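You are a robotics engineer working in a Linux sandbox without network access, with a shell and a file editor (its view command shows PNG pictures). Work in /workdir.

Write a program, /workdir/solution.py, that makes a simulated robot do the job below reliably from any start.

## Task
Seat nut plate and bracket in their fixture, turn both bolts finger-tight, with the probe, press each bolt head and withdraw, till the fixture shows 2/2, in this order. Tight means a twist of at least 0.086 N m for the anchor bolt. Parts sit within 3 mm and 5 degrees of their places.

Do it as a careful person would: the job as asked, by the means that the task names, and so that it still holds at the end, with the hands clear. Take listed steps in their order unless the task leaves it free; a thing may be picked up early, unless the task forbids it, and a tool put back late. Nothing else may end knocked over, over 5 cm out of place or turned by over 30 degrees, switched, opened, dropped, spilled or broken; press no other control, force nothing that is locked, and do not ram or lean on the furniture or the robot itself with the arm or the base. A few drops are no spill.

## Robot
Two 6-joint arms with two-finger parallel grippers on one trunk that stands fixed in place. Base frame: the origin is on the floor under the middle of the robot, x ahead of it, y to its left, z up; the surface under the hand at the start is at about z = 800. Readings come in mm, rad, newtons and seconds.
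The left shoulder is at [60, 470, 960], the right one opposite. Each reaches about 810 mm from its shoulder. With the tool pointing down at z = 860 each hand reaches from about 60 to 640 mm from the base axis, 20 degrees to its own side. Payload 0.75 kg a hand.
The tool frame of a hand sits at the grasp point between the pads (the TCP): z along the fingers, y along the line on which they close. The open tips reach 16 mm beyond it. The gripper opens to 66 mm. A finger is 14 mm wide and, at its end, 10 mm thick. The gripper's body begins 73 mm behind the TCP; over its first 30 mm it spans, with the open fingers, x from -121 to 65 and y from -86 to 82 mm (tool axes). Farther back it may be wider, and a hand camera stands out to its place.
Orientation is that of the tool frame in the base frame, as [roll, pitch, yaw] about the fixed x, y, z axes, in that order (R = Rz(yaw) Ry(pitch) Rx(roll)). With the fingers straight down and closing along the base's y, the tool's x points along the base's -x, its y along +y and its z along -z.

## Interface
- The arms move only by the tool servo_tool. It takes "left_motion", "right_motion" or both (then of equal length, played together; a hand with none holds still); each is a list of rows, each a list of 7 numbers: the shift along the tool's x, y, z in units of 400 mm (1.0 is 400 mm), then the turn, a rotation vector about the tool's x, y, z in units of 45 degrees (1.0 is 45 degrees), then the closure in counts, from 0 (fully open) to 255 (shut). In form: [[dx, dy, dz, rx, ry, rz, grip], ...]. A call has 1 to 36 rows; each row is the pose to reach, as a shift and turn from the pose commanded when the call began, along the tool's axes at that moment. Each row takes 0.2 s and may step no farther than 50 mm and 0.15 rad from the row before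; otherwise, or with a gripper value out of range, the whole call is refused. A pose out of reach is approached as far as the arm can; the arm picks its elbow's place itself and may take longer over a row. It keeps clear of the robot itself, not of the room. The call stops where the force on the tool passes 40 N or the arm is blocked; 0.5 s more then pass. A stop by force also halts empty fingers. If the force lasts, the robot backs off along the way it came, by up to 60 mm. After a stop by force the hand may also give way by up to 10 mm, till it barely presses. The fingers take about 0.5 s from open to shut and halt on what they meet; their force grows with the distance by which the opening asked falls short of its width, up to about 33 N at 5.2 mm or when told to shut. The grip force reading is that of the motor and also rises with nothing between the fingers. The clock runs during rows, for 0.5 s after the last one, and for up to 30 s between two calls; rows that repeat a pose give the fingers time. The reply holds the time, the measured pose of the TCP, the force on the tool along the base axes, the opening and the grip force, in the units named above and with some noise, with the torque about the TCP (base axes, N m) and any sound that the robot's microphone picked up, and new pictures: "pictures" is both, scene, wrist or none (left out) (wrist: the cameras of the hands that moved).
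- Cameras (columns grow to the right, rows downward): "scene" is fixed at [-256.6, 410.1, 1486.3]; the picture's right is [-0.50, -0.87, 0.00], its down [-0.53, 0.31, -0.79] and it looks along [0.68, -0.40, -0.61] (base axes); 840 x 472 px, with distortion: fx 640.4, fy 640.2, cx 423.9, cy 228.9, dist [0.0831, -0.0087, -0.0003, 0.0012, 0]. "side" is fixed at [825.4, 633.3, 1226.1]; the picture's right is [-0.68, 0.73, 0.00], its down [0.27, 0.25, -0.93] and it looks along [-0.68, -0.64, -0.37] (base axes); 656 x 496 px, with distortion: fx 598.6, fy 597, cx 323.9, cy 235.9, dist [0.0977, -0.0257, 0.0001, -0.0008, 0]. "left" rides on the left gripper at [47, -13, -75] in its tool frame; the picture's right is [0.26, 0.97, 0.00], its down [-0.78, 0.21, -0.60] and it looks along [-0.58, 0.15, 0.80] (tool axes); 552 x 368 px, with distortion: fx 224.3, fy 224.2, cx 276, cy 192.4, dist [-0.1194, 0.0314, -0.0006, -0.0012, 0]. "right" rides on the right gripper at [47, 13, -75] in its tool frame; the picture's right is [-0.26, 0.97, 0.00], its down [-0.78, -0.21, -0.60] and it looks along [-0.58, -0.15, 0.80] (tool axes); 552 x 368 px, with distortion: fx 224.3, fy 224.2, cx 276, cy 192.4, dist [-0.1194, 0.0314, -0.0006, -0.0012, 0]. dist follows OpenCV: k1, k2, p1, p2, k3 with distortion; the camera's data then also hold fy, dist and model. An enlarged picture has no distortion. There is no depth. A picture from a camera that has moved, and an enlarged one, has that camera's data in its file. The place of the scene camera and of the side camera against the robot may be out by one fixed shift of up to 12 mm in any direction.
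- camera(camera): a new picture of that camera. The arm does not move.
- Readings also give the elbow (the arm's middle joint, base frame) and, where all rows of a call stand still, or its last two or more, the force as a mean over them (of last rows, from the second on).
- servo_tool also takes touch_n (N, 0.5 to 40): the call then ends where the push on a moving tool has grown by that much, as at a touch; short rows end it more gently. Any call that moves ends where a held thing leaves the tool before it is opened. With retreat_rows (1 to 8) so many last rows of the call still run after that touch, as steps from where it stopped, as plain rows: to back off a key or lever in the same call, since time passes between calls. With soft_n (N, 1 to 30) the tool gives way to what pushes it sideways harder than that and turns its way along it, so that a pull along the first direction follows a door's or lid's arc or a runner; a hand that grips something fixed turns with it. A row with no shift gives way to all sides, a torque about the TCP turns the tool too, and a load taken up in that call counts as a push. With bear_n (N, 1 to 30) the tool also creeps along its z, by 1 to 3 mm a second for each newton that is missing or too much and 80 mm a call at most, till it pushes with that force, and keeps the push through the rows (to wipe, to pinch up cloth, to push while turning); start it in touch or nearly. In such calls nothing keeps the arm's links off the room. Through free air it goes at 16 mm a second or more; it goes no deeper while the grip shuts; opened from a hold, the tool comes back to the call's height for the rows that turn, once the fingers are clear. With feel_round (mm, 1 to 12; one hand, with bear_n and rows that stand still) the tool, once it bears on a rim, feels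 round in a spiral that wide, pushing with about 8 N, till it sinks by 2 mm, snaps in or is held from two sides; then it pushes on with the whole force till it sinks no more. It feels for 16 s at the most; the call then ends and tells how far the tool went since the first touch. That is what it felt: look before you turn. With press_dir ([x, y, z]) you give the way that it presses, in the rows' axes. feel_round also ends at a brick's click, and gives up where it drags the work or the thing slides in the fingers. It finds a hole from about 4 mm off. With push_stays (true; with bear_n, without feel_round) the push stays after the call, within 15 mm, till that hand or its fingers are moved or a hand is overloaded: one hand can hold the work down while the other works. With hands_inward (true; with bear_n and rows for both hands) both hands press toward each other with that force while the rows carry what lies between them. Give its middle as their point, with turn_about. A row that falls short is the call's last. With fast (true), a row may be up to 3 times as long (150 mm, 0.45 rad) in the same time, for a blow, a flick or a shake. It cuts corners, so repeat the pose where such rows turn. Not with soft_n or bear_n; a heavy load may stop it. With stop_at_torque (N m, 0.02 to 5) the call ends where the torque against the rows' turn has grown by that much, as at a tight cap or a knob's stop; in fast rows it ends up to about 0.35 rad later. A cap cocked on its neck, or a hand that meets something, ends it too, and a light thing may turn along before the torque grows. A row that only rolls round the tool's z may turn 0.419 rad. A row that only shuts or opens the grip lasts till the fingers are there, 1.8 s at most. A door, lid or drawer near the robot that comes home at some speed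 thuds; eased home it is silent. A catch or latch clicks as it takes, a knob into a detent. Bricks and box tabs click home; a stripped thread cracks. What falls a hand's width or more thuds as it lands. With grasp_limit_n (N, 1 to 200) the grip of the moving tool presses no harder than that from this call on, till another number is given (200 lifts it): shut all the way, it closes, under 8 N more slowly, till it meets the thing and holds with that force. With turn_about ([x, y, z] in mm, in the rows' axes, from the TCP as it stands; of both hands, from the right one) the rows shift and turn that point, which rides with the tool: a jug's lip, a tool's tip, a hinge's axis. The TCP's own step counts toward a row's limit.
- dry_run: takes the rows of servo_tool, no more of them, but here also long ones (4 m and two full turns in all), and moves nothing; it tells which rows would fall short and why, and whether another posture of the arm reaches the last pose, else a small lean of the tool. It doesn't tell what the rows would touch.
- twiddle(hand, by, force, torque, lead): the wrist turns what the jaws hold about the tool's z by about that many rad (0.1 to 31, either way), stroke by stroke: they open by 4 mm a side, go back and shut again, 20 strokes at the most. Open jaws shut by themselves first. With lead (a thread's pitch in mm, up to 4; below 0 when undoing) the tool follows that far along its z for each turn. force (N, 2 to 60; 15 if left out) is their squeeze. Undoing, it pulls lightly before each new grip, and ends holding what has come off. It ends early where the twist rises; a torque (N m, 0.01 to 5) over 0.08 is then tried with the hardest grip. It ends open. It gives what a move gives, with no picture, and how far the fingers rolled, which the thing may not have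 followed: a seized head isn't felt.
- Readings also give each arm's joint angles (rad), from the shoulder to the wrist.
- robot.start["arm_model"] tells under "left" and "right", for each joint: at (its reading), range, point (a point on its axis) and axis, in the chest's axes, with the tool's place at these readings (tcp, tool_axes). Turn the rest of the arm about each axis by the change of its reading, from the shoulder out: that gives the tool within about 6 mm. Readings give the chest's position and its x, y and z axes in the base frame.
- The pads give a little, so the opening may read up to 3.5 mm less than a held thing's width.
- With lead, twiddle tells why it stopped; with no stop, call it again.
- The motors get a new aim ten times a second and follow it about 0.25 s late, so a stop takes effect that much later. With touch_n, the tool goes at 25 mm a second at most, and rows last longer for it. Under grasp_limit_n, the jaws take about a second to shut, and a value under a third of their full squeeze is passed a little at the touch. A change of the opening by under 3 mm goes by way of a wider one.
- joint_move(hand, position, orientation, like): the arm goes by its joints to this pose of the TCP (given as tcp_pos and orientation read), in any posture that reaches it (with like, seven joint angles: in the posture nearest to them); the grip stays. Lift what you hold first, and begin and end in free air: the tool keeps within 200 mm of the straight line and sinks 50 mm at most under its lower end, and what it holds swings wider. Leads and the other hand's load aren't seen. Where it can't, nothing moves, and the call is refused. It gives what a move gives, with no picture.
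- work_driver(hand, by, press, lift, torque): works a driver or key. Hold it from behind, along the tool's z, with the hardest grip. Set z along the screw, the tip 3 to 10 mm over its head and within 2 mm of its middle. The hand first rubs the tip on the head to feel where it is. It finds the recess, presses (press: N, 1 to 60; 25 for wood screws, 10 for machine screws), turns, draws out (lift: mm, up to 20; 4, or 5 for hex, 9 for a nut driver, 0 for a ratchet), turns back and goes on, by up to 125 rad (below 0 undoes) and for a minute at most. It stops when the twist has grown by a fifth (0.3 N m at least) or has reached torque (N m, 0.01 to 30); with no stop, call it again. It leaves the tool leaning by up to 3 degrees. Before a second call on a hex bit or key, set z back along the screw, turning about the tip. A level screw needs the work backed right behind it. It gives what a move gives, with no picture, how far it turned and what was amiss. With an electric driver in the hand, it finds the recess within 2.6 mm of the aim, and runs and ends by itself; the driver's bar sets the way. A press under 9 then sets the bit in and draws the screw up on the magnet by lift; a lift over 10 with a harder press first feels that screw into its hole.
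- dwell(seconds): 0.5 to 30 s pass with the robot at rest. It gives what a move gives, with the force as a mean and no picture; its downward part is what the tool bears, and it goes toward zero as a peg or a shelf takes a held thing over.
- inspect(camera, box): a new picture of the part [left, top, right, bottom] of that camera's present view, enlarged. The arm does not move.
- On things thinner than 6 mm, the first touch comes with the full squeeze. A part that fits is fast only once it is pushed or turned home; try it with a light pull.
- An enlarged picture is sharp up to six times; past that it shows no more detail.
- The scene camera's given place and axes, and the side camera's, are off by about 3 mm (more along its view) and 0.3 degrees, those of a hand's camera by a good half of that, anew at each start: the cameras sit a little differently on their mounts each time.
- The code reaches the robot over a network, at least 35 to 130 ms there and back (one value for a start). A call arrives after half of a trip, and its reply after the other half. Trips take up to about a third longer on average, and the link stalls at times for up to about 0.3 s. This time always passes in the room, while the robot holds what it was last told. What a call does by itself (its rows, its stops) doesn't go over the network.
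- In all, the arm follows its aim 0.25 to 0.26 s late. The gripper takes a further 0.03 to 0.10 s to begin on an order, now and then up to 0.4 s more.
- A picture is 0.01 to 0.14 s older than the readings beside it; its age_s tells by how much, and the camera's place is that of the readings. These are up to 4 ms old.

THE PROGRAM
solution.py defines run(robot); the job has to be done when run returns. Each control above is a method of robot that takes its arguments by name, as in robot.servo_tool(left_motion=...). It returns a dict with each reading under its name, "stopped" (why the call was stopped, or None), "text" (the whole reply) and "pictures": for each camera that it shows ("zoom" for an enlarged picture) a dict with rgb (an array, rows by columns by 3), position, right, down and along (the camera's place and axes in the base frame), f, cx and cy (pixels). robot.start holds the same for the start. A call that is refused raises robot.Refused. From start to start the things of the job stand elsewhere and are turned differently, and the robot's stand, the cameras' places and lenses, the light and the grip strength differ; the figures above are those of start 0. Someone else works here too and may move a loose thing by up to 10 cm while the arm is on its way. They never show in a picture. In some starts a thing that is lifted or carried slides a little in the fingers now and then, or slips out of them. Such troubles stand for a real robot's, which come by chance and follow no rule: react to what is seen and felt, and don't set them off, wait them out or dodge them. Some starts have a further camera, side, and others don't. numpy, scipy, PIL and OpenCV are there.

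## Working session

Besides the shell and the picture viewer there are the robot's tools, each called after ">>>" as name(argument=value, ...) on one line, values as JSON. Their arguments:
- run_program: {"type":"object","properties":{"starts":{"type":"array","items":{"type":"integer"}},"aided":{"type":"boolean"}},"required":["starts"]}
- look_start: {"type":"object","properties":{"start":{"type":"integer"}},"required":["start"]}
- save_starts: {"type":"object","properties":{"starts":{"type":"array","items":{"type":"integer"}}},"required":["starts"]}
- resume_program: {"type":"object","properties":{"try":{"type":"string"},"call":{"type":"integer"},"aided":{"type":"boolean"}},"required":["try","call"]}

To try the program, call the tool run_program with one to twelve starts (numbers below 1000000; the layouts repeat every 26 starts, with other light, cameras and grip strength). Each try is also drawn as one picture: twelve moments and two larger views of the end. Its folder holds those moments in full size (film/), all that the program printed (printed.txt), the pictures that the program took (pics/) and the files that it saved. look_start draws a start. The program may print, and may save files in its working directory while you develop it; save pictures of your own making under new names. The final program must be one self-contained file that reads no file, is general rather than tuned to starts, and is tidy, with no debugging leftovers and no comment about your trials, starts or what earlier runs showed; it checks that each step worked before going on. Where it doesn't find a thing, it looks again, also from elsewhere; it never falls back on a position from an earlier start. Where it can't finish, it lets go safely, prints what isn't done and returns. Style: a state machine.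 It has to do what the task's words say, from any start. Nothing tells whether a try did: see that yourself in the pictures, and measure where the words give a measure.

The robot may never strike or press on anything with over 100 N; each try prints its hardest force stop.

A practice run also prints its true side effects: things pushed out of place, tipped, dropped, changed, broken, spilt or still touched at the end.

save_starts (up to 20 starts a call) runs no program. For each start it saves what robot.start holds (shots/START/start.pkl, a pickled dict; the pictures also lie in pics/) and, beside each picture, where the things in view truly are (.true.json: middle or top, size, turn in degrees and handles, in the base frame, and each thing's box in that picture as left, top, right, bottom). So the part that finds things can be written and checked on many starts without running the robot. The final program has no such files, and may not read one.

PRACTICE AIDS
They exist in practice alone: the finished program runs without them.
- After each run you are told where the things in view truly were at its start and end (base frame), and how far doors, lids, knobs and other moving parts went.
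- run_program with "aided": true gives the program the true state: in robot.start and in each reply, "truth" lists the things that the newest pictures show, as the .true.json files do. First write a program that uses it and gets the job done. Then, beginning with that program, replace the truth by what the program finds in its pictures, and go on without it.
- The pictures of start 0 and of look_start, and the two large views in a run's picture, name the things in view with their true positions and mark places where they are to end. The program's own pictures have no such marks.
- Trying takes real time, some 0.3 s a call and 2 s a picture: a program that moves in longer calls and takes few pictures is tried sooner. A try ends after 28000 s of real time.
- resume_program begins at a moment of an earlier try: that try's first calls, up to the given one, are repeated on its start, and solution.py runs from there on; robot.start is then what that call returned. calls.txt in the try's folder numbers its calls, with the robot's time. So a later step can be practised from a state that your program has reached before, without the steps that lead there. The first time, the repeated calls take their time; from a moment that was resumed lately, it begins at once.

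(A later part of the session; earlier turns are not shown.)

>>> run_program(starts=[7,12,21,3], aided=true)

```text
start 7: the program ran to its end; ended at 432 s after 163 calls; force stops 0; side effects: none; picture: runs/039_start7/film.png
truly, at the start (base frame, mm): nut plate middle [290.0, 150.0, 807.0], turned -119.0 degrees; anchor bracket middle [425.0, 176.0, 819.0], turned -80.0 degrees; anchor bolt middle [460.0, -270.0, 813.0], turned -118.0 degrees; anchor bolt middle [470.0, -161.0, 813.0], turned 127.0 degrees; probe middle [474.0, -98.0, 890.0], turned 59.0 degrees; bracket fixture middle [357.0, -60.0, 844.0], turned -90.0 degrees; bolt block middle [305.0, -250.0, 811.0], turned -90.0 degrees; right nest clamp middle [605.0, -301.0, 882.0], turned to 0.0 degrees (shut 0.0, open 100.0); left nest clamp middle [605.0, 181.0, 882.0], turned to 0.0 degrees (shut 0.0, open 100.0); shop rag middle [373.0, -492.0, 801.0]; alignment pin middle [545.0, 250.0, 827.0], turned -70.0 degrees; alignment pin middle [545.0, 285.0, 827.0], turned -90.0 degrees; right bench drawer middle [390.0, -100.0, 677.0], slid to 0.0 (shut 0.0, open 330.0)
truly, at the end (base frame, mm): nut plate middle [309.0, 153.0, 807.0], turned -119.0 degrees; anchor bracket middle [422.0, 178.0, 819.0], turned -79.0 degrees; anchor bolt middle [486.0, -298.0, 813.0], turned -85.0 degrees; anchor bolt middle [470.0, -161.0, 813.0], turned 127.0 degrees; probe middle [474.0, -98.0, 890.0], turned 59.0 degrees; bracket fixture middle [357.0, -60.0, 844.0], turned -90.0 degrees; right nest clamp middle [605.0, -301.0, 882.0], turned to 0.0 degrees (shut 0.0, open 100.0); bolt block middle [305.0, -250.0, 811.0], turned -90.0 degrees; seat pan middle [629.0, -60.0, 843.0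], turned -90.0 degrees; shop rag middle [373.0, -492.0, 801.0]; battery pack middle [700.0, -430.0, 826.0], turned -90.0 degrees; right bench drawer middle [390.0, -100.0, 677.0], slid to 0.0 (shut 0.0, open 330.0); battery charger middle [660.0, -540.0, 823.0], turned -90.0 degrees; flange bolt middle [545.0, 455.0, 826.0], turned -90.0 degrees; flange bolt middle [545.0, 410.0, 826.0], turned -67.0 degrees; flange bolt middle [545.0, 365.0, 826.0], turned -44.0 degrees
truly, parts that move: right nest clamp turns from 0 (shut) to 100 (open) degrees: 0 at the start, 0 to 0 on the way, 0 at the end; left nest clamp turns from 0 (shut) to 100 (open) degrees: 0 at the start, 0 to 0 on the way, 0 at the end; right bench drawer slides from 0 (shut) to 330 (open) mm: 0 at the start, 0 to 0 on the way, 0 at the end; test bolt turns from 0 (shut) to 790 (open) degrees: 0 at the start, 0 to 0 on the way, 0 at the end

start 12: the program ran to its end; ended at 372 s after 151 calls; force stops 0; side effects: none; picture: runs/039_start12/film.png
truly, at the start (base frame, mm): nut plate middle [306.0, 177.0, 807.0], turned 41.0 degrees; anchor bracket middle [419.0, 252.0, 819.0], turned 83.0 degrees; anchor bolt middle [258.0, -123.0, 813.0], turned 134.0 degrees; anchor bolt middle [318.0, -304.0, 813.0], turned 45.0 degrees; probe middle [379.0, -309.0, 890.0], turned 23.0 degrees; bracket fixture middle [357.0, -10.0, 844.0], turned -90.0 degrees; bolt block middle [305.0, -200.0, 811.0], turned -90.0 degrees; shop rag middle [373.0, -442.0, 801.0]; right nest clamp middle [605.0, -251.0, 882.0], turned to 0.0 degrees (shut 0.0, open 100.0); left nest clamp middle [605.0, 231.0, 882.0], turned to 0.0 degrees (shut 0.0, open 100.0); right bench drawer middle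 [390.0, -50.0, 677.0], slid to 0.0 (shut 0.0, open 330.0); alignment pin middle [545.0, 300.0, 827.0], turned -70.0 degrees; seat pan middle [629.0, -10.0, 843.0], turned -90.0 degrees; battery pack middle [700.0, -380.0, 826.0], turned -90.0 degrees; alignment pin middle [545.0, 335.0, 827.0], turned -90.0 degrees; battery charger middle [660.0, -490.0, 823.0], turned -90.0 degrees
truly, at the end (base frame, mm): nut plate middle [324.0, 188.0, 807.0], turned 41.0 degrees; anchor bracket middle [418.0, 258.0, 819.0], turned 84.0 degrees; anchor bolt middle [296.0, -134.0, 811.0], turned 42.0 degrees; anchor bolt middle [318.0, -304.0, 813.0], turned 45.0 degrees; probe middle [379.0, -309.0, 890.0], turned 23.0 degrees; bracket fixture middle [357.0, -10.0, 844.0], turned -90.0 degrees; bolt block middle [305.0, -200.0, 811.0], turned -90.0 degrees; right bench drawer middle [390.0, -50.0, 677.0], slid to 0.0 (shut 0.0, open 330.0); shop rag middle [373.0, -442.0, 801.0]; right nest clamp middle [605.0, -251.0, 882.0], turned to 0.0 degrees (shut 0.0, open 100.0); seat pan middle [629.0, -10.0, 843.0], turned -90.0 degrees; flange bolt middle [580.0, 460.0, 826.0], turned 2.0 degrees; alignment pin middle [545.0, 335.0, 827.0], turned -90.0 degrees; bolt tray middle [580.0, 460.0, 818.0], turned -90.0 degrees; alignment pin middle [545.0, 300.0, 827.0], turned -70.0 degrees; flange bolt middle [615.0, 505.0, 826.0], turned 48.0 degrees
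truly, parts that move: right nest clamp turns from 0 (shut) to 100 (open) degrees: 0 at the start, 0 to 0 on the way, 0 at the end; left nest clamp turns from 0 (shut) to 100 (open) degrees: 0 at the start, 0 to 0 on the way, 0 at the end; right bench drawer slides from 0 (shut) to 330 (open) mm: 0 at the start, 0 to 0 on the way, 0 at the end

start 21: the program ran to its end; ended at 319 s after 129 calls; force stops 0; side effects: none; picture: runs/039_start21/film.png
truly, at the start (base frame, mm): nut plate middle [292.0, 252.0, 807.0], turned 35.0 degrees; anchor bracket middle [354.0, 353.0, 819.0], turned -11.0 degrees; anchor bolt middle [471.0, 116.0, 813.0], turned 3.0 degrees; anchor bolt middle [376.0, -180.0, 813.0], turned 150.0 degrees; probe middle [290.0, -182.0, 890.0], turned 22.0 degrees; bracket fixture middle [358.0, 90.0, 844.0], turned -90.0 degrees; bolt block middle [305.0, -100.0, 811.0], turned -90.0 degrees; shop rag middle [373.0, -342.0, 801.0]; right nest clamp middle [605.0, -151.0, 882.0], turned to 0.0 degrees (shut 0.0, open 100.0); right bench drawer middle [390.0, 50.0, 677.0], slid to 0.0 (shut 0.0, open 330.0)
truly, at the end (base frame, mm): nut plate middle [317.0, 263.0, 807.0], turned 34.0 degrees; anchor bracket middle [351.0, 363.0, 819.0], turned -13.0 degrees; anchor bolt middle [471.0, 116.0, 813.0], turned 3.0 degrees; anchor bolt middle [353.0, -178.0, 811.0], turned 40.0 degrees; probe middle [290.0, -182.0, 890.0], turned 22.0 degrees; bracket fixture middle [358.0, 90.0, 844.0], turned -90.0 degrees; bolt block middle [305.0, -100.0, 811.0], turned -90.0 degrees; shop rag middle [373.0, -342.0, 801.0]; right nest clamp middle [605.0, -151.0, 882.0], turned to 0.0 degrees (shut 0.0, open 100.0); right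 bench drawer middle [390.0, 50.0, 677.0], slid to 0.0 (shut 0.0, open 330.0); seat pan middle [629.0, 90.0, 843.0], turned -90.0 degrees; battery pack middle [700.0, -280.0, 826.0], turned -90.0 degrees; flange bolt middle [545.0, 515.0, 826.0], turned -44.0 degrees; flange bolt middle [545.0, 560.0, 826.0], turned -67.0 degrees; alignment pin middle [545.0, 435.0, 827.0], turned -90.0 degrees; alignment pin middle [545.0, 400.0, 827.0], turned -70.0 degrees
truly, parts that move: right nest clamp turns from 0 (shut) to 100 (open) degrees: 0 at the start, 0 to 0 on the way, 0 at the end; right bench drawer slides from 0 (shut) to 330 (open) mm: 0 at the start, 0 to 0 on the way, 0 at the end; left nest clamp turns from 0 (shut) to 100 (open) degrees: 0 at the start, 0 to 0 on the way, 0 at the end
EXC

start 3: the program ran to its end; ended at 200 s after 91 calls; force stops 0; side effects: none; picture: runs/039_start3/film.png
truly, at the start (base frame, mm): nut plate middle [260.0, 138.0, 807.0], turned 106.0 degrees; anchor bracket middle [338.0, 328.0, 819.0], turned 48.0 degrees; anchor bolt middle [443.0, -50.0, 813.0], turned 125.0 degrees; anchor bolt middle [263.0, -73.0, 813.0], turned 119.0 degrees; probe middle [472.0, 143.0, 890.0], turned 96.0 degrees; bracket fixture middle [358.0, 40.0, 844.0], turned -90.0 degrees; bolt block middle [305.0, -150.0, 811.0], turned -90.0 degrees; right bench drawer middle [390.0, 0.0, 677.0], slid to 0.0 (shut 0.0, open 330.0); right nest clamp middle [605.0, -201.0, 882.0], turned to 0.0 degrees (shut 0.0, open 100.0); seat pan middle [630.0, 40.0, 843.0], turned -90.0 degrees; left nest clamp middle [605.0, 281.0, 882.0], turned to 0.0 degrees (shut 0.0, open 100.0); alignment pin middle [545.0, 350.0, 827.0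], turned -70.0 degrees; shop rag middle [373.0, -392.0, 801.0]
truly, at the end (base frame, mm): nut plate middle [275.0, 148.0, 807.0], turned 93.0 degrees; anchor bracket middle [390.0, 258.0, 819.0], turned 37.0 degrees; anchor bolt middle [443.0, -50.0, 813.0], turned 125.0 degrees; anchor bolt middle [263.0, -73.0, 813.0], turned 119.0 degrees; probe middle [472.0, 143.0, 890.0], turned 96.0 degrees; bracket fixture middle [358.0, 40.0, 844.0], turned -90.0 degrees; bolt block middle [305.0, -150.0, 811.0], turned -90.0 degrees; shop rag middle [373.0, -392.0, 801.0]; right nest clamp middle [605.0, -201.0, 882.0], turned to 0.0 degrees (shut 0.0, open 100.0); right bench drawer middle [390.0, 0.0, 677.0], slid to 0.0 (shut 0.0, open 330.0); flange bolt middle [545.0, 465.0, 826.0], turned -44.0 degrees; alignment pin middle [545.0, 385.0, 827.0], turned -90.0 degrees; flange bolt middle [580.0, 465.0, 826.0], turned 25.0 degrees; alignment pin middle [545.0, 350.0, 827.0], turned -70.0 degrees; bolt tray middle [580.0, 510.0, 818.0], turned -90.0 degrees; flange bolt middle [615.0, 510.0, 826.0], turned 71.0 degrees
truly, parts that move: right bench drawer slides from 0 (shut) to 330 (open) mm: 0 at the start, 0 to 0 on the way, 0 at the end; right nest clamp turns from 0 (shut) to 100 (open) degrees: 0 at the start, 0 to 0 on the way, 0 at the end; left nest clamp turns from 0 (shut) to 100 (open) degrees: 0 at the start, 0 to 0 on the way, 0 at the end
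```

```bash
cd /workdir; for s in 7 12 21 3; do echo "=== $s"; grep -E "DRAG|   at|after|FAIL|Error|LOCATED.*bolt|TEXT" runs/039_start$s/log.txt | cut -c1-150; done; tail -12 runs/039_start21/log.txt
```

```text
=== 7
DRAG nut plate left pull [ 0. 25.  0.] press 5 lean 0 ([290.0, 150.0, 807.0], -119.0, 0) F [-6.2  9.8  1.3]
   at 0 [ 2.2  -1.3   5.86] F [ 3.4 -0.8 20.1] ([290.0, 150.0, 807.0], -119.0, 0)
   at 0.5 [ 1.41 -5.2   5.93] F [  7.4 -13.8  -0.6] ([290.0, 152.0, 807.0], -119.0, 0)
   at 1 [ 0.68 -5.72  5.97] F [  7.7 -14.    0.8] ([290.0, 159.0, 807.0], -119.0, 0)
   after ([290.0, 160.0, 807.0], -119.0, 0)
DRAG nut plate left pull [20.  0.  0.] press 9 lean 0 ([290.0, 160.0, 807.0], -119.0, 0) F [-6.1  8.5  2.1]
   at 0 [ 1.24 -1.12  9.73] F [ 0.2 -0.2 26.1] ([291.0, 158.0, 807.0], -118.0, 0)
   at 0.5 [-1.33 -5.23  9.92] F [-12.8  12.1  18. ] ([298.0, 154.0, 807.0], -120.0, 0)
   at 1 [-1.42 -6.58  9.98] F [-11.7   9.   14.8] ([308.0, 153.0, 807.0], -119.0, 0)
   after ([309.0, 153.0, 807.0], -119.0, 0)
DRAG bracket left pull [ 0. 25.  0.] press 5 lean 0 ([425.0, 176.0, 819.0], -80.0, 0) F [-10.7   8.8   2.2]
   at 0 [ 1.61 -1.79  6.23] F [ 3.4 -3.8 18.2] ([425.0, 176.0, 819.0], -80.0, 0)
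   at 0.5 [ 1.24 -6.86  6.38] F [ 11.6 -13.2  -0.5] ([425.0, 178.0, 819.0], -80.0, 0)
   at 1 [ 2.41 -4.67  6.41] F [ 12.5 -12.5  -0.2] ([425.0, 180.0, 819.0], -80.0, 0)
   after ([425.0, 180.0, 819.0], -80.0, 0)
DRAG bracket left pull [-20.   0.   0.] press 9 lean 0 ([425.0, 180.0, 819.0], -80.0, 0) F [-4.7  4.7  4.7]
   at 0 [ 0.17 -0.52 10.57] F [-1.9  0.6 23.4] ([426.0, 178.0, 819.0], -80.0, 0)
   at 0.5 [ 7.2  -0.56 10.74] F [16.  -8.4  5.3] ([425.0, 178.0, 819.0], -79.0, 0)
   at 1 [ 7.01 -1.16 10.65] F [14.4 -7.4  4.3] ([423.0, 178.0, 819.0], -79.0, 0)
   after ([422.0, 178.0, 819.0], -79.0, 0)
LOCATED first bolt [ 456.  -275.3  812.9] tilt 0.0 TRUE ([460.0, -270.0, 813.0], -118.0, 0) 7 calls 46s
DRAG first bolt right pull [-25.   0.   0.] press 0 lean 0 ([460.0, -270.0, 813.0], -118.0, 0) F [-13.7  -6.8   0.9]
   at 0 [ 0.69 -0.25 -0.82] F [4.1 1.8 4.1] ([460.0, -270.0, 813.0], -118.0, 0)
   at 0.5 [1.09 0.64 1.65] F [16.9  6.8 -3.5] ([453.0, -272.0, 813.0], -117.0, 35)
   at 1 [1.6  0.46 3.74] F [15.4  6.2 -2.5] ([451.0, -272.0, 813.0], -115.0, 40)
   after ([453.0, -272.0, 813.0], -118.0, 35)
LOCATED first bolt [ 449.5 -274.9  812.7] tilt 39.4 TRUE ([453.0, -272.0, 813.0], -118.0, 35) 4 calls 23s
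DRAG first bolt right pull [28.61  9.04 -0.  ] press 6 lean 0 ([453.0, -272.0, 813.0], -118.0, 35) F [-12.9  -6.8  -0.7]
   at 0 [3.37 2.22 5.31] F [ 7.7  4.6 15.1] ([454.0, -271.0, 813.0], -118.0, 31)
   at 0.5 [1.27 1.42 4.  ] F [-13.3  -4.9   5.5] ([458.0, -269.0, 813.0], -121.0, 2)
   at 1 [-0.66  1.87 -2.  ] F [-15.2  -7.4   0.4] ([462.0, -268.0, 809.0], -115.0, 65)
   after ([462.0, -268.0, 809.0], -115.0, 65)
LOCATED first bolt [ 456.5 -272.   809.7] tilt 64.7 TRUE ([462.0, -268.0, 809.0], -115.0, 65) 6 calls 29s
DRAG first bolt right pull [ 16.27 -25.2   -0.  ] press 6 lean 0 ([462.0, -268.0, 809.0], -115.0, 65) F [-3.4 -0.8  2.3]
   at 0 [1.03 0.22 3.04] F [1.1 0.3 7.8] ([463.0, -268.0, 809.0], -109.0, 70)
   at 0.5 [0.11 2.78 3.24] F [-12.7  -4.6   4.6] ([466.0, -272.0, 810.0], -80.0, 76)
   at 1 [-0.84 -0.15  0.1 ] F [-13.9  -5.    0.8] ([469.0, -280.0, 811.0], -77.0, 89)
   after ([473.0, -277.0, 811.0], -82.0, 112)
LOCATED first bolt [ 467.5 -280.1  812.3] tilt 111.9 TRUE ([473.0, -277.0, 811.0], -82.0, 112) 14 calls 78s
DRAG first bolt right pull [29.68  4.39  0.  ] press 8 lean 8 ([473.0, -277.0, 811.0], -82.0, 112) F [1.9 0.3 4.5]
   at 0 [1.35 1.58 5.  ] F [-0.6  0.3  9.6] ([475.0, -277.0, 812.0], -82.0, 117)
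   at 0.5 [-0.63  1.17 -1.28] F [-14.   -6.5   0.8] ([480.0, -276.0, 813.0], -85.0, 180)
   at 1 [-1.    0.62 -1.37] F [-14.9  -6.2   0.9] ([480.0, -276.0, 813.0], -85.0, 180)
   after ([480.0, -276.0, 813.0], -85.0, 180)
LOCATED first bolt [ 475.7 -280.   812.8] tilt 180.0 TRUE ([480.0, -276.0, 813.0], -85.0, 180) 4 calls 19s
DRAG first bolt right pull [  2.96 -29.85   0.  ] press 8 lean 0 ([480.0, -276.0, 813.0], -85.0, 180) F [-14.2  -5.5   1.5]
   at 0 [1.39 0.45 6.28] F [ 2.3  1.8 15.9] ([482.0, -275.0, 813.0], -85.0, 180)
   at 0.5 [1.42 3.7  6.85] F [15.2  8.8  1.2] ([484.0, -285.0, 813.0], -85.0, 179)
   at 1 [1.56 6.29 6.72] F [12.8  8.3  5.9] ([486.0, -298.0, 813.0], -85.0, 178)
   after ([486.0, -298.0, 813.0], -85.0, 180)
LOCATED first bolt [ 482.3 -302.1  812.7] tilt 180.0 TRUE ([486.0, -298.0, 813.0], -85.0, 180) 4 calls 18s
=== 12
DRAG nut plate left pull [ 0. 25.  0.] press 3 lean 0 ([306.0, 177.0, 807.0], 41.0, 0) F [ 1.  -1.2  6.8]
   at 0 [ 0.97 -0.5   3.01] F [ 1.5 -2.1 17.4] ([306.0, 177.0, 807.0], 41.0, 0)
   at 0.5 [ 0.06 -4.37  3.4 ] F [  8.6 -12.5  -1.1] ([305.0, 185.0, 807.0], 41.0, 0)
   at 1 [ 0.59 -4.59  3.29] F [  6.3 -11.6  -0.5] ([305.0, 193.0, 807.0], 41.0, 0)
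   after ([305.0, 194.0, 807.0], 41.0, 0)
DRAG nut plate left pull [20.  0.  0.] press 7 lean 0 ([305.0, 194.0, 807.0], 41.0, 0) F [ 1.7 -2.1  5.7]
   at 0 [ 0.63 -0.51  6.69] F [-1.7  0.6 22.5] ([306.0, 193.0, 807.0], 41.0, 0)
   at 0.5 [ 0.01 -4.45  6.7 ] F [-12.3   9.4  14.7] ([315.0, 189.0, 807.0], 41.0, 0)
   at 1 [-1.73 -5.59  6.68] F [-12.6   6.7  10.4] ([323.0, 188.0, 807.0], 41.0, 0)
   after ([324.0, 188.0, 807.0], 41.0, 0)
DRAG bracket left pull [ 0. 25.  0.] press 3 lean 0 ([419.0, 252.0, 819.0], 83.0, 0) F [ 3.2 -1.8  3.9]
   at 0 [ 0.81 -0.57  2.91] F [ 1.1 -0.6 15.1] ([419.0, 252.0, 819.0], 83.0, 0)
   at 0.5 [ 1.   -4.33  3.62] F [11.5 -8.7 -2.2] ([420.0, 255.0, 819.0], 84.0, 0)
   at 1 [ 1.6  -4.51  3.57] F [11.7 -8.1 -0.9] ([420.0, 258.0, 819.0], 84.0, 0)
   after ([420.0, 258.0, 819.0], 84.0, 0)
DRAG bracket left pull [-20.   0.   0.] press 7 lean 0 ([420.0, 258.0, 819.0], 84.0, 0) F [-2.9  1.8  4.7]
   at 0 [ 0.64 -3.59  6.99] F [-2.7  1.4 19.9] ([420.0, 258.0, 819.0], 84.0, 0)
   at 0.5 [ 5.79 -5.03  7.61] F [13.9 -6.6  0.7] ([420.0, 257.0, 819.0], 84.0, 0)
   at 1 [ 5.28 -4.28  7.64] F [13.9 -6.9 -0.2] ([418.0, 258.0, 819.0], 84.0, 0)
   after ([418.0, 258.0, 819.0], 84.0, 0)
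LOCATED first bolt [ 252.5 -120.9  812.8] tilt 0.0 TRUE ([258.0, -123.0, 813.0], 134.0, 0) 5 calls 31s
DRAG first bolt right pull [25.  0.  0.] press 0 lean 0 ([258.0, -123.0, 813.0], 134.0, 0) F [2.1 4.5 5.3]
   at 0 [0.1  2.05 3.72] F [ 0.8  3.9 13.9] ([257.0, -123.0, 813.0], 134.0, 4)
   at 0.5 [2.34 3.01 5.6 ] F [ -4.5 -10.3   8. ] ([265.0, -122.0, 813.0], 132.0, 30)
   at 1 [-0.29 -0.34 -0.83] F [ -8.3 -13.9   1.3] ([266.0, -123.0, 809.0], 116.0, 66)
   after ([266.0, -123.0, 809.0], 117.0, 66)
LOCATED first bolt [ 259.  -121.3  809.9] tilt 64.0 TRUE ([266.0, -123.0, 809.0], 117.0, 66) 4 calls 23s
DRAG first bolt right pull [29.91  2.28  0.  ] press 4 lean 0 ([266.0, -123.0, 809.0], 117.0, 66) F [2.8 3.4 6.8]
   at 0 [1.25 0.31 2.49] F [2.2 2.6 9.8] ([267.0, -123.0, 809.0], 114.0, 68)
   at 0.5 [-0.2   0.76  1.81] F [ -9.1 -12.9   2.6] ([273.0, -122.0, 811.0], 80.0, 105)
   at 1 [ 0.06  0.21 -1.67] F [ -8.8 -13.5   0.8] ([281.0, -120.0, 814.0], 50.0, 169)
   after ([281.0, -120.0, 814.0], 50.0, 169)
LOCATED first bolt [ 273.  -117.8  816.6] tilt 171.2 TRUE ([281.0, -120.0, 814.0], 50.0, 169) 4 calls 20s
DRAG first bolt right pull [19.01 23.21 -0.  ] press 4 lean 0 ([281.0, -120.0, 814.0], 50.0, 169) F [0.5 3.6 6. ]
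   at 0 [0.42 0.97 2.75] F [ 0.1  3.6 14.8] ([281.0, -120.0, 814.0], 50.0, 170)
   at 0.5 [-1.02  0.22  3.48] F [-10.7 -15.9   7.2] ([281.0, -120.0, 814.0], 46.0, 173)
   at 1 [ 1.05 -0.83 -0.48] F [ -7.8 -14.4   0. ] ([281.0, -121.0, 814.0], 48.0, 171)
   after ([281.0, -121.0, 814.0], 48.0, 171)
LOCATED first bolt [ 272.9 -118.4  812.8] tilt 180.0 TRUE ([281.0, -121.0, 814.0], 48.0, 171) 4 calls 20s
DRAG first bolt right pull [ 17.37 -24.46  -0.  ] press 8 lean 0 ([281.0, -121.0, 814.0], 48.0, 171) F [ -6.9 -12.6   1.3]
   at 0 [0.88 3.28 8.47] F [-0.2  5.2 22.1] ([281.0, -120.0, 814.0], 48.0, 171)
   at 0.5 [4.81 3.42 8.57] F [ 8.1 12.3  3.5] ([287.0, -126.0, 815.0], 47.0, 144)
   at 1 [1.24 1.35 1.08] F [2.7 5.8 4.5] ([294.0, -130.0, 811.0], 48.0, 112)
   after ([294.0, -130.0, 811.0], 48.0, 112)
LOCATED first bolt [ 285.2 -128.6  812.4] tilt 111.7 TRUE ([294.0, -130.0, 811.0], 48.0, 112) 6 calls 35s
DRAG first bolt right pull [19.91 22.45 -0.  ] press 8 lean 0 ([294.0, -130.0, 811.0], 48.0, 112) F [2.9 3.9 6.2]
   at 0 [3.82 2.58 6.62] F [ 4.5  6.3 16.7] ([296.0, -128.0, 811.0], 49.0, 108)
   at 0.5 [-0.49 -2.3  -1.54] F [ -9.6 -15.8   2.9] ([296.0, -134.0, 811.0], 42.0, 112)
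   at 1 [-1.44 -1.09 -1.63] F [-10.7 -15.3   2.3] ([296.0, -134.0, 811.0], 42.0, 112)
   after ([296.0, -134.0, 811.0], 42.0, 112)
LOCATED first bolt [ 287.5 -131.8  812.3] tilt 112.0 TRUE ([296.0, -134.0, 811.0], 42.0, 112) 4 calls 19s
=== 21
DRAG nut plate left pull [ 0. 25.  0.] press 5 lean 0 ([292.0, 252.0, 807.0], 35.0, 0) F [-6.2  4.7  3.1]
   at 0 [ 1.47 -1.47  5.27] F [ 3.1 -3.9 21.3] ([292.0, 252.0, 807.0], 35.0, 0)
   at 0.5 [ 2.69 -5.76  5.79] F [  8.6 -11.5   2.9] ([293.0, 258.0, 807.0], 35.0, 0)
   at 1 [ 3.52 -5.71  5.63] F [  8.9 -11.7   3.8] ([294.0, 266.0, 807.0], 35.0, 0)
   after ([294.0, 267.0, 807.0], 35.0, 0)
DRAG nut plate left pull [20.  0.  0.] press 9 lean 0 ([294.0, 267.0, 807.0], 35.0, 0) F [-8.1  7.3  1.9]
   at 0 [ 2.62 -2.11  9.09] F [-1.5  1.4 36.7] ([295.0, 266.0, 807.0], 35.0, 0)
   at 0.5 [ 1.11 -5.4   9.6 ] F [-16.8   8.7  22.6] ([303.0, 262.0, 807.0], 35.0, 0)
   at 1 [ 4.14 -4.54  9.6 ] F [-12.6   6.6  21.3] ([317.0, 263.0, 807.0], 34.0, 0)
   after ([317.0, 263.0, 807.0], 34.0, 0)
DRAG bracket left pull [ 0. 25.  0.] press 5 lean 0 ([354.0, 353.0, 819.0], -11.0, 0) F [ 0.3 -1.1  5.4]
   at 0 [ 0.6  -0.52  5.03] F [ 3.5  0.5 22.4] ([354.0, 353.0, 819.0], -11.0, 0)
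   at 0.5 [ 2.01 -9.07  5.15] F [  5.9 -12.   20.3] ([356.0, 356.0, 819.0], -11.0, 0)
   at 1 [ 3.24 -4.54  5.3 ] F [12.1 -7.   2.2] ([357.0, 366.0, 819.0], -12.0, 0)
   after ([357.0, 366.0, 819.0], -12.0, 0)
DRAG bracket left pull [-20.   0.   0.] press 9 lean 0 ([357.0, 366.0, 819.0], -12.0, 0) F [ 0.8 -1.2  6.1]
   at 0 [0.1  0.56 8.7 ] F [-1.2  2.1 36. ] ([357.0, 366.0, 819.0], -12.0, 0)
   at 0.5 [9.29 0.35 9.04] F [13.7  2.1 24.7] ([357.0, 366.0, 819.0], -12.0, 0)
   at 1 [11.91 -1.36  9.19] F [13.3  2.4 19.3] ([352.0, 364.0, 819.0], -13.0, 0)
   after ([351.0, 363.0, 819.0], -13.0, 0)
LOCATED second bolt [ 374.2 -181.2  812.9] tilt 0.0 TRUE ([376.0, -180.0, 813.0], 150.0, 0) 7 calls 46s
DRAG second bolt right pull [-25.   0.   0.] press 0 lean 8 ([376.0, -180.0, 813.0], 150.0, 0) F [-10.1  -7.8   2.8]
   at 0 [ 0.13  0.76 -0.48] F [3.5 1.3 5.3] ([376.0, -180.0, 813.0], 150.0, 0)
   at 0.5 [-0.16  1.26  0.96] F [14.4 10.2 -4.4] ([353.0, -178.0, 811.0], 40.0, 112)
   at 1 [0.93 0.57 0.05] F [13.2 11.6 -3.5] ([353.0, -178.0, 811.0], 40.0, 112)
   after ([353.0, -178.0, 811.0], 40.0, 112)
LOCATED second bolt [ 353.6 -180.   812.4] tilt 111.7 TRUE ([353.0, -178.0, 811.0], 40.0, 112) 14 calls 79s
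FAIL the second bolt is not where it was
FAIL no finger gets at the second bolt
FAIL no finger gets at the second bolt
FAIL no finger gets at the second bolt
    129 servo_tool TEXT ['right hand out of reach, approached as far as the arm can: row 4 (row 4: joint 5 at its end (1 is at the shoulder); short by
    except Setback as e: say('FAIL',e); j.recover()
=== 3
DRAG nut plate left pull [ 0. 25.  0.] press 5 lean 0 ([260.0, 138.0, 807.0], 106.0, 0) F [-0.5  0.8  4.6]
   at 0 [ 1.46 -1.97  7.39] F [ 3.5 -1.3 21.1] ([261.0, 136.0, 807.0], 106.0, 0)
   at 0.5 [-0.17 -4.74  7.27] F [  8.7 -15.3   0.6] ([261.0, 143.0, 807.0], 106.0, 0)
   at 1 [ 0.38 -6.15  7.44] F [  4.5 -10.2  -0.5] ([261.0, 150.0, 807.0], 106.0, 0)
   after ([261.0, 151.0, 807.0], 106.0, 0)
DRAG nut plate left pull [20.  0.  0.] press 9 lean 0 ([261.0, 151.0, 807.0], 106.0, 0) F [-1.1 -0.5  5.6]
   at 0 [ 1.92 -1.87 11.76] F [ 0.3 -0.3 27.3] ([263.0, 149.0, 807.0], 106.0, 0)
   at 0.5 [-4.95 -2.99 11.67] F [-16.6  14.3  23.8] ([266.0, 148.0, 807.0], 106.0, 0)
   at 1 [-3.94 -5.36 11.93] F [-16.1  11.5  21.5] ([275.0, 148.0, 807.0], 93.0, 0)
   after ([275.0, 148.0, 807.0], 93.0, 0)
FAIL the bracket is not where it was
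FAIL no finger gets at the bracket
LOCATED second bolt [263.9 -75.9 812.8] tilt 0.0 TRUE ([263.0, -73.0, 813.0], 119.0, 0) 7 calls 45s
FAIL no finger gets at the second bolt
FAIL no finger gets at the second bolt
FAIL no finger gets at the second bolt
FAIL no finger gets at the second bolt
FAIL no finger gets at the second bolt
  File "solution.py", line 817, in follow
    self.play(self.paced([self.joints, *corners], pace), touching)
    ~~~~~~~~~^^^^^^^^^^^^^^^^^^^^^^^^^^^^^^^^^^^^^^^^^^^^^^^^^^^^^
  File "solution.py", line 2357, in play
    try: _play(a,path,*p,**k)
         ~~~~~^^^^^^^^^^^^^^^
  File "solution.py", line 787, in play
    self.send(aims + aims[-1:])
    ~~~~~~~~~^^^^^^^^^^^^^^^^^^
  File "solution.py", line 772, in send
    raise Setback(f'the {self.side} arm fell short')
<run_path>.Setback: the right arm fell short
```

```bash
cd /workdir && grep -B22 -A16 "out of reach" runs/039_start21/log.txt | cut -c1-210; tail -22 runs/039_start21/calls.txt; grep -B4 "FAIL no finger" runs/039_start3/log.txt | head -30 | cut -c1-150
```

```text
   SCAN second bolt [([353, -180, 813], 0.54, 1.0), ([353, -180, 813], 0.54, 1.0), ([354, -180, 811], 0.51, 1.0), ([354, -180, 810], 0.51, 1.0), ([354, -180, 811], 0.51, 1.0)]
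    101 EXAM second bolt 1 here [0.51, 0.51, 0.51, 0.5] both -0.21 
    103 EXAM second bolt 2 here [0.49, 0.47, 0.45, 0.44] both 0.47 [ 352.3 -179.5  811.2] tilt 110.3
    105 EXAM second bolt 3 here [0.52, 0.52, 0.51, 0.37] both 0.48 [ 352.5 -178.6  810.2] tilt 110.2
    107 EXAM second bolt 4 here [0.52, 0.51, 0.5, 0.49] both 0.51 [ 353.6 -179.7  814.5] tilt 112.7
    107 fit bolt sup 0.52 seen 1.00 [-0.04 -0.57  1.67 -0.33 -0.01  0.08] sd [3.   3.52 3.47 3.09 5.24 5.07]
LOCATED second bolt [ 353.6 -180.   812.4] tilt 111.7 TRUE ([353.0, -178.0, 811.0], 40.0, 112) 14 calls 79s
    108 gap asked 0.0 got 0.0
    110 fit bolt sup 0.00 seen 0.00 [0. 0. 0. 0. 0. 0.] sd [1.27 2.43 3.12 2.55 5.14 4.94]
    111 fit bolt sup 0.00 seen 0.00 [0. 0. 0. 0. 0. 0.] sd [5.16 5.56 3.16 2.74 5.23 7.77]
FAIL the second bolt is not where it was
    112 gap asked 10.0 got 10.0
    113 gap asked 10.0 got 10.2
FAIL no finger gets at the second bolt
    116 gap asked 14.0 got 13.6
    117 gap asked 14.2 got 14.1
FAIL no finger gets at the second bolt
    120 gap asked 17.6 got 18.0
    121 gap asked 18.1 got 17.9
FAIL no finger gets at the second bolt
    125 gap asked 22.0 got 22.0
    126 gap asked 21.9 got 21.8
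    129 servo_tool TEXT ['right hand out of reach, approached as far as the arm can: row 4 (row 4: joint 5 at its end (1 is at the shoulder); short by 5.0 mm and 0.0 rad)']
Traceback (most recent call last):
  File "solution.py", line 2436, in test
    try: drag(t,top(t),pull,press)
         ~~~~^^^^^^^^^^^^^^^^^^^^^
  File "solution.py", line 2410, in drag
    arm,first,last=j.planner.pushing(t,[(0,top,top+pull)])
                   ~~~~~~~~~~~~~~~~~^^^^^^^^^^^^^^^^^^^^^^
  File "solution.py", line 1406, in pushing
    raise Setback(f'no finger gets at the {thing.name}')
<run_path>.Setback: no finger gets at the second bolt

During handling of the above exception, another exception occurred:

Traceback (most recent call last):
  File "solution.py", line 2351, in run
    try: test(SPY)
108 290.4 s servo_tool
109 292.8 s servo_tool
110 292.9 s inspect
111 293.0 s inspect
112 294.3 s servo_tool
113 295.9 s servo_tool
114 298.1 s servo_tool
115 298.9 s joint_move
116 300.2 s servo_tool
117 301.7 s servo_tool
118 303.9 s servo_tool
119 304.7 s joint_move
120 306.0 s servo_tool
121 307.7 s servo_tool
122 309.9 s servo_tool
123 310.7 s joint_move
124 312.1 s servo_tool
125 313.5 s servo_tool
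126 314.5 s servo_tool
127 316.7 s servo_tool
128 317.5 s joint_move
129 319.0 s servo_tool
    55 fit bracket sup 0.00 seen 0.00 [0. 0. 0. 0. 0. 0.] sd [5.21 5.18 1.23 1.06 1.07 6.01]
FAIL the bracket is not where it was
    56 gap asked 10.0 got 10.0
    60 gap asked 66.0 got 66.2
FAIL no finger gets at the bracket
--
    68 EXAM second bolt 2 here [0.67, 0.67, 0.67, 0.66] both -0.21 
    71 EXAM second bolt 3 here [0.68, 0.62, 0.61, 0.61] both 0.68 [264.1 -76.  815. ] tilt 1.3
    71 fit bolt sup 0.68 seen 1.00 [ 0.18  0.64  1.53  0.95 -0.13 -0.24] sd [3.39 3.59 2.51 5.03 5.03 2.05]
LOCATED second bolt [263.9 -75.9 812.8] tilt 0.0 TRUE ([263.0, -73.0, 813.0], 119.0, 0) 7 calls 45s
FAIL no finger gets at the second bolt
    72 gap asked 18.0 got 18.0
    73 gap asked 66.0 got 66.2
FAIL no finger gets at the second bolt
    76 gap asked 22.0 got 22.0
    77 gap asked 66.0 got 66.2
FAIL no finger gets at the second bolt
    80 gap asked 26.0 got 26.2
    81 gap asked 66.0 got 66.2
FAIL no finger gets at the second bolt
    84 gap asked 30.2 got 29.8
    85 gap asked 66.0 got 66.2
FAIL no finger gets at the second bolt
```

```bash
cd /workdir && cat > solution.py <<'E'
def run(robot):
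    s=robot.start
    for k in ('left','right'):
        if k+'_joint angles' in s: print(k,s[k+'_tcp_pos'],s[k+'_orientation'],s[k+'_joint angles'])
E
```

```text
(no output)
```

>>> resume_program(try="037_start60", call=66, aided=true)

```text
start 60: the program ran to its end; ended at 212 s after 0 calls; force stops 0; side effects: none; picture: runs/040_start60/film.png
truly, at the start (base frame, mm): nut plate middle [464.0, 53.0, 807.0], turned -68.0 degrees; anchor bracket middle [439.0, 385.0, 819.0], turned -122.0 degrees; anchor bolt middle [347.0, -28.0, 813.0], turned 18.0 degrees; anchor bolt middle [311.0, -172.0, 813.0], turned 66.0 degrees; probe middle [365.0, -121.0, 890.0], turned 139.0 degrees; bracket fixture middle [358.0, 140.0, 844.0], turned -90.0 degrees; bolt block middle [305.0, -50.0, 811.0], turned -90.0 degrees; shop rag middle [373.0, -292.0, 801.0]; right nest clamp middle [605.0, -101.0, 882.0], turned to 0.0 degrees (shut 0.0, open 100.0); seat pan middle [630.0, 140.0, 843.0], turned -90.0 degrees; right bench drawer middle [390.0, 100.0, 677.0], slid to 0.0 (shut 0.0, open 330.0); left nest clamp middle [605.0, 381.0, 882.0], turned to 0.0 degrees (shut 0.0, open 100.0); alignment pin middle [545.0, 450.0, 827.0], turned -70.0 degrees; battery pack middle [700.0, -230.0, 826.0], turned -90.0 degrees
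truly, at the end (base frame, mm): nut plate middle [464.0, 53.0, 807.0], turned -68.0 degrees; anchor bracket middle [439.0, 385.0, 819.0], turned -122.0 degrees; anchor bolt middle [347.0, -28.0, 813.0], turned 18.0 degrees; anchor bolt middle [311.0, -172.0, 813.0], turned 66.0 degrees; probe middle [365.0, -121.0, 890.0], turned 139.0 degrees; bracket fixture middle [358.0, 140.0, 844.0], turned -90.0 degrees; shop rag middle [373.0, -292.0, 801.0]; flange bolt middle [545.0, 565.0, 826.0], turned -44.0 degrees; flange bolt middle [545.0, 610.0, 826.0], turned -67.0 degrees; flange bolt middle [580.0, 565.0, 826.0], turned 25.0 degrees; flange bolt middle [545.0, 655.0, 826.0], turned -90.0 degrees; flange bolt middle [580.0, 610.0, 826.0], turned 2.0 degrees; left nest clamp middle [605.0, 381.0, 882.0], turned to 0.0 degrees (shut 0.0, open 100.0); alignment pin middle [545.0, 485.0, 827.0], turned -90.0 degrees; flange bolt middle [580.0, 655.0, 826.0], turned -21.0 degrees; alignment pin middle [545.0, 450.0, 827.0], turned -70.0 degrees
truly, parts that move: right nest clamp turns from 0 (shut) to 100 (open) degrees: 0 at the start, 0 to 0 on the way, 0 at the end; right bench drawer slides from 0 (shut) to 330 (open) mm: 0 at the start, 0 to 0 on the way, 0 at the end; left nest clamp turns from 0 (shut) to 100 (open) degrees: 0 at the start, 0 to 0 on the way, 0 at the end
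left [448.3, 562.9, 1179.5] [2.962, -0.036, -2.719] [-0.154, 0.34, 0.0, 0.695, -0.201, 2.18, 0.155]
right [291.3, -476.5, 1088.7] [-3.129, 0.0, 3.122] [-0.017, -0.417, 0.0, 1.888, -0.012, 1.67, 0.0]
```

>>> resume_program(try="037_start59", call=112, aided=true)

```text
start 59: the program ran to its end; ended at 380 s after 0 calls; force stops 0; side effects: none; picture: runs/041_start59/film.png
truly, at the start (base frame, mm): nut plate middle [290.0, 150.0, 807.0], turned -119.0 degrees; anchor bracket middle [425.0, 177.0, 819.0], turned -80.0 degrees; anchor bolt middle [460.0, -270.0, 813.0], turned -118.0 degrees; anchor bolt middle [470.0, -161.0, 813.0], turned 127.0 degrees; probe middle [474.0, -98.0, 890.0], turned 59.0 degrees; bracket fixture middle [358.0, -60.0, 844.0], turned -90.0 degrees; bolt block middle [305.0, -250.0, 811.0], turned -90.0 degrees; left nest clamp middle [605.0, 181.0, 882.0], turned to 0.0 degrees (shut 0.0, open 100.0); alignment pin middle [545.0, 250.0, 827.0], turned -70.0 degrees; right bench drawer middle [390.0, -100.0, 677.0], slid to 0.0 (shut 0.0, open 330.0); alignment pin middle [545.0, 285.0, 827.0], turned -90.0 degrees; right nest clamp middle [605.0, -301.0, 882.0], turned to 0.0 degrees (shut 0.0, open 100.0); seat pan middle [629.0, -60.0, 843.0], turned -90.0 degrees
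truly, at the end (base frame, mm): nut plate middle [290.0, 150.0, 807.0], turned -119.0 degrees; anchor bracket middle [425.0, 177.0, 819.0], turned -80.0 degrees; anchor bolt middle [460.0, -270.0, 813.0], turned -118.0 degrees; anchor bolt middle [470.0, -161.0, 813.0], turned 127.0 degrees; probe middle [349.0, 356.0, 817.0], turned -180.0 degrees; bracket fixture middle [358.0, -60.0, 844.0], turned -90.0 degrees; shop rag middle [373.0, -492.0, 801.0]; bolt block middle [305.0, -250.0, 811.0], turned -90.0 degrees; direction switch middle [614.0, 690.0, 1075.0], slid to 0.0 (shut 0.0, open 12.0); battery pack middle [620.0, 720.0, 1119.0], turned -90.0 degrees; flange bolt middle [545.0, 410.0, 826.0], turned -67.0 degrees; flange bolt middle [545.0, 455.0, 826.0], turned -90.0 degrees; flange bolt middle [545.0, 365.0, 826.0], turned -44.0 degrees; right nest clamp middle [605.0, -301.0, 882.0], turned to 0.0 degrees (shut 0.0, open 100.0); flange bolt middle [580.0, 410.0, 826.0], turned 2.0 degrees; flange bolt middle [580.0, 455.0, 826.0], turned -21.0 degrees
truly, parts that move: left nest clamp turns from 0 (shut) to 100 (open) degrees: 0 at the start, 0 to 0 on the way, 0 at the end; right bench drawer slides from 0 (shut) to 330 (open) mm: 0 at the start, 0 to 0 on the way, 0 at the end; right nest clamp turns from 0 (shut) to 100 (open) degrees: 0 at the start, 0 to 0 on the way, 0 at the end; direction switch slides from 0 (shut) to 12 (open) mm: 0 at the start, 0 to 0 on the way, 0 at the end; test bolt turns from 0 (shut) to 790 (open) degrees: 0 at the start, 0 to 0 on the way, 0 at the end
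left [395.3, 422.2, 1202.4] [-2.993, -0.567, -2.194] [-0.148, 0.148, 0.0, 1.007, 0.637, 2.189, 1.166]
right [290.6, -466.5, 1096.8] [3.103, 0.031, 3.138] [-0.019, -0.438, 0.0, 1.876, 0.04, 1.672, -0.014]
```

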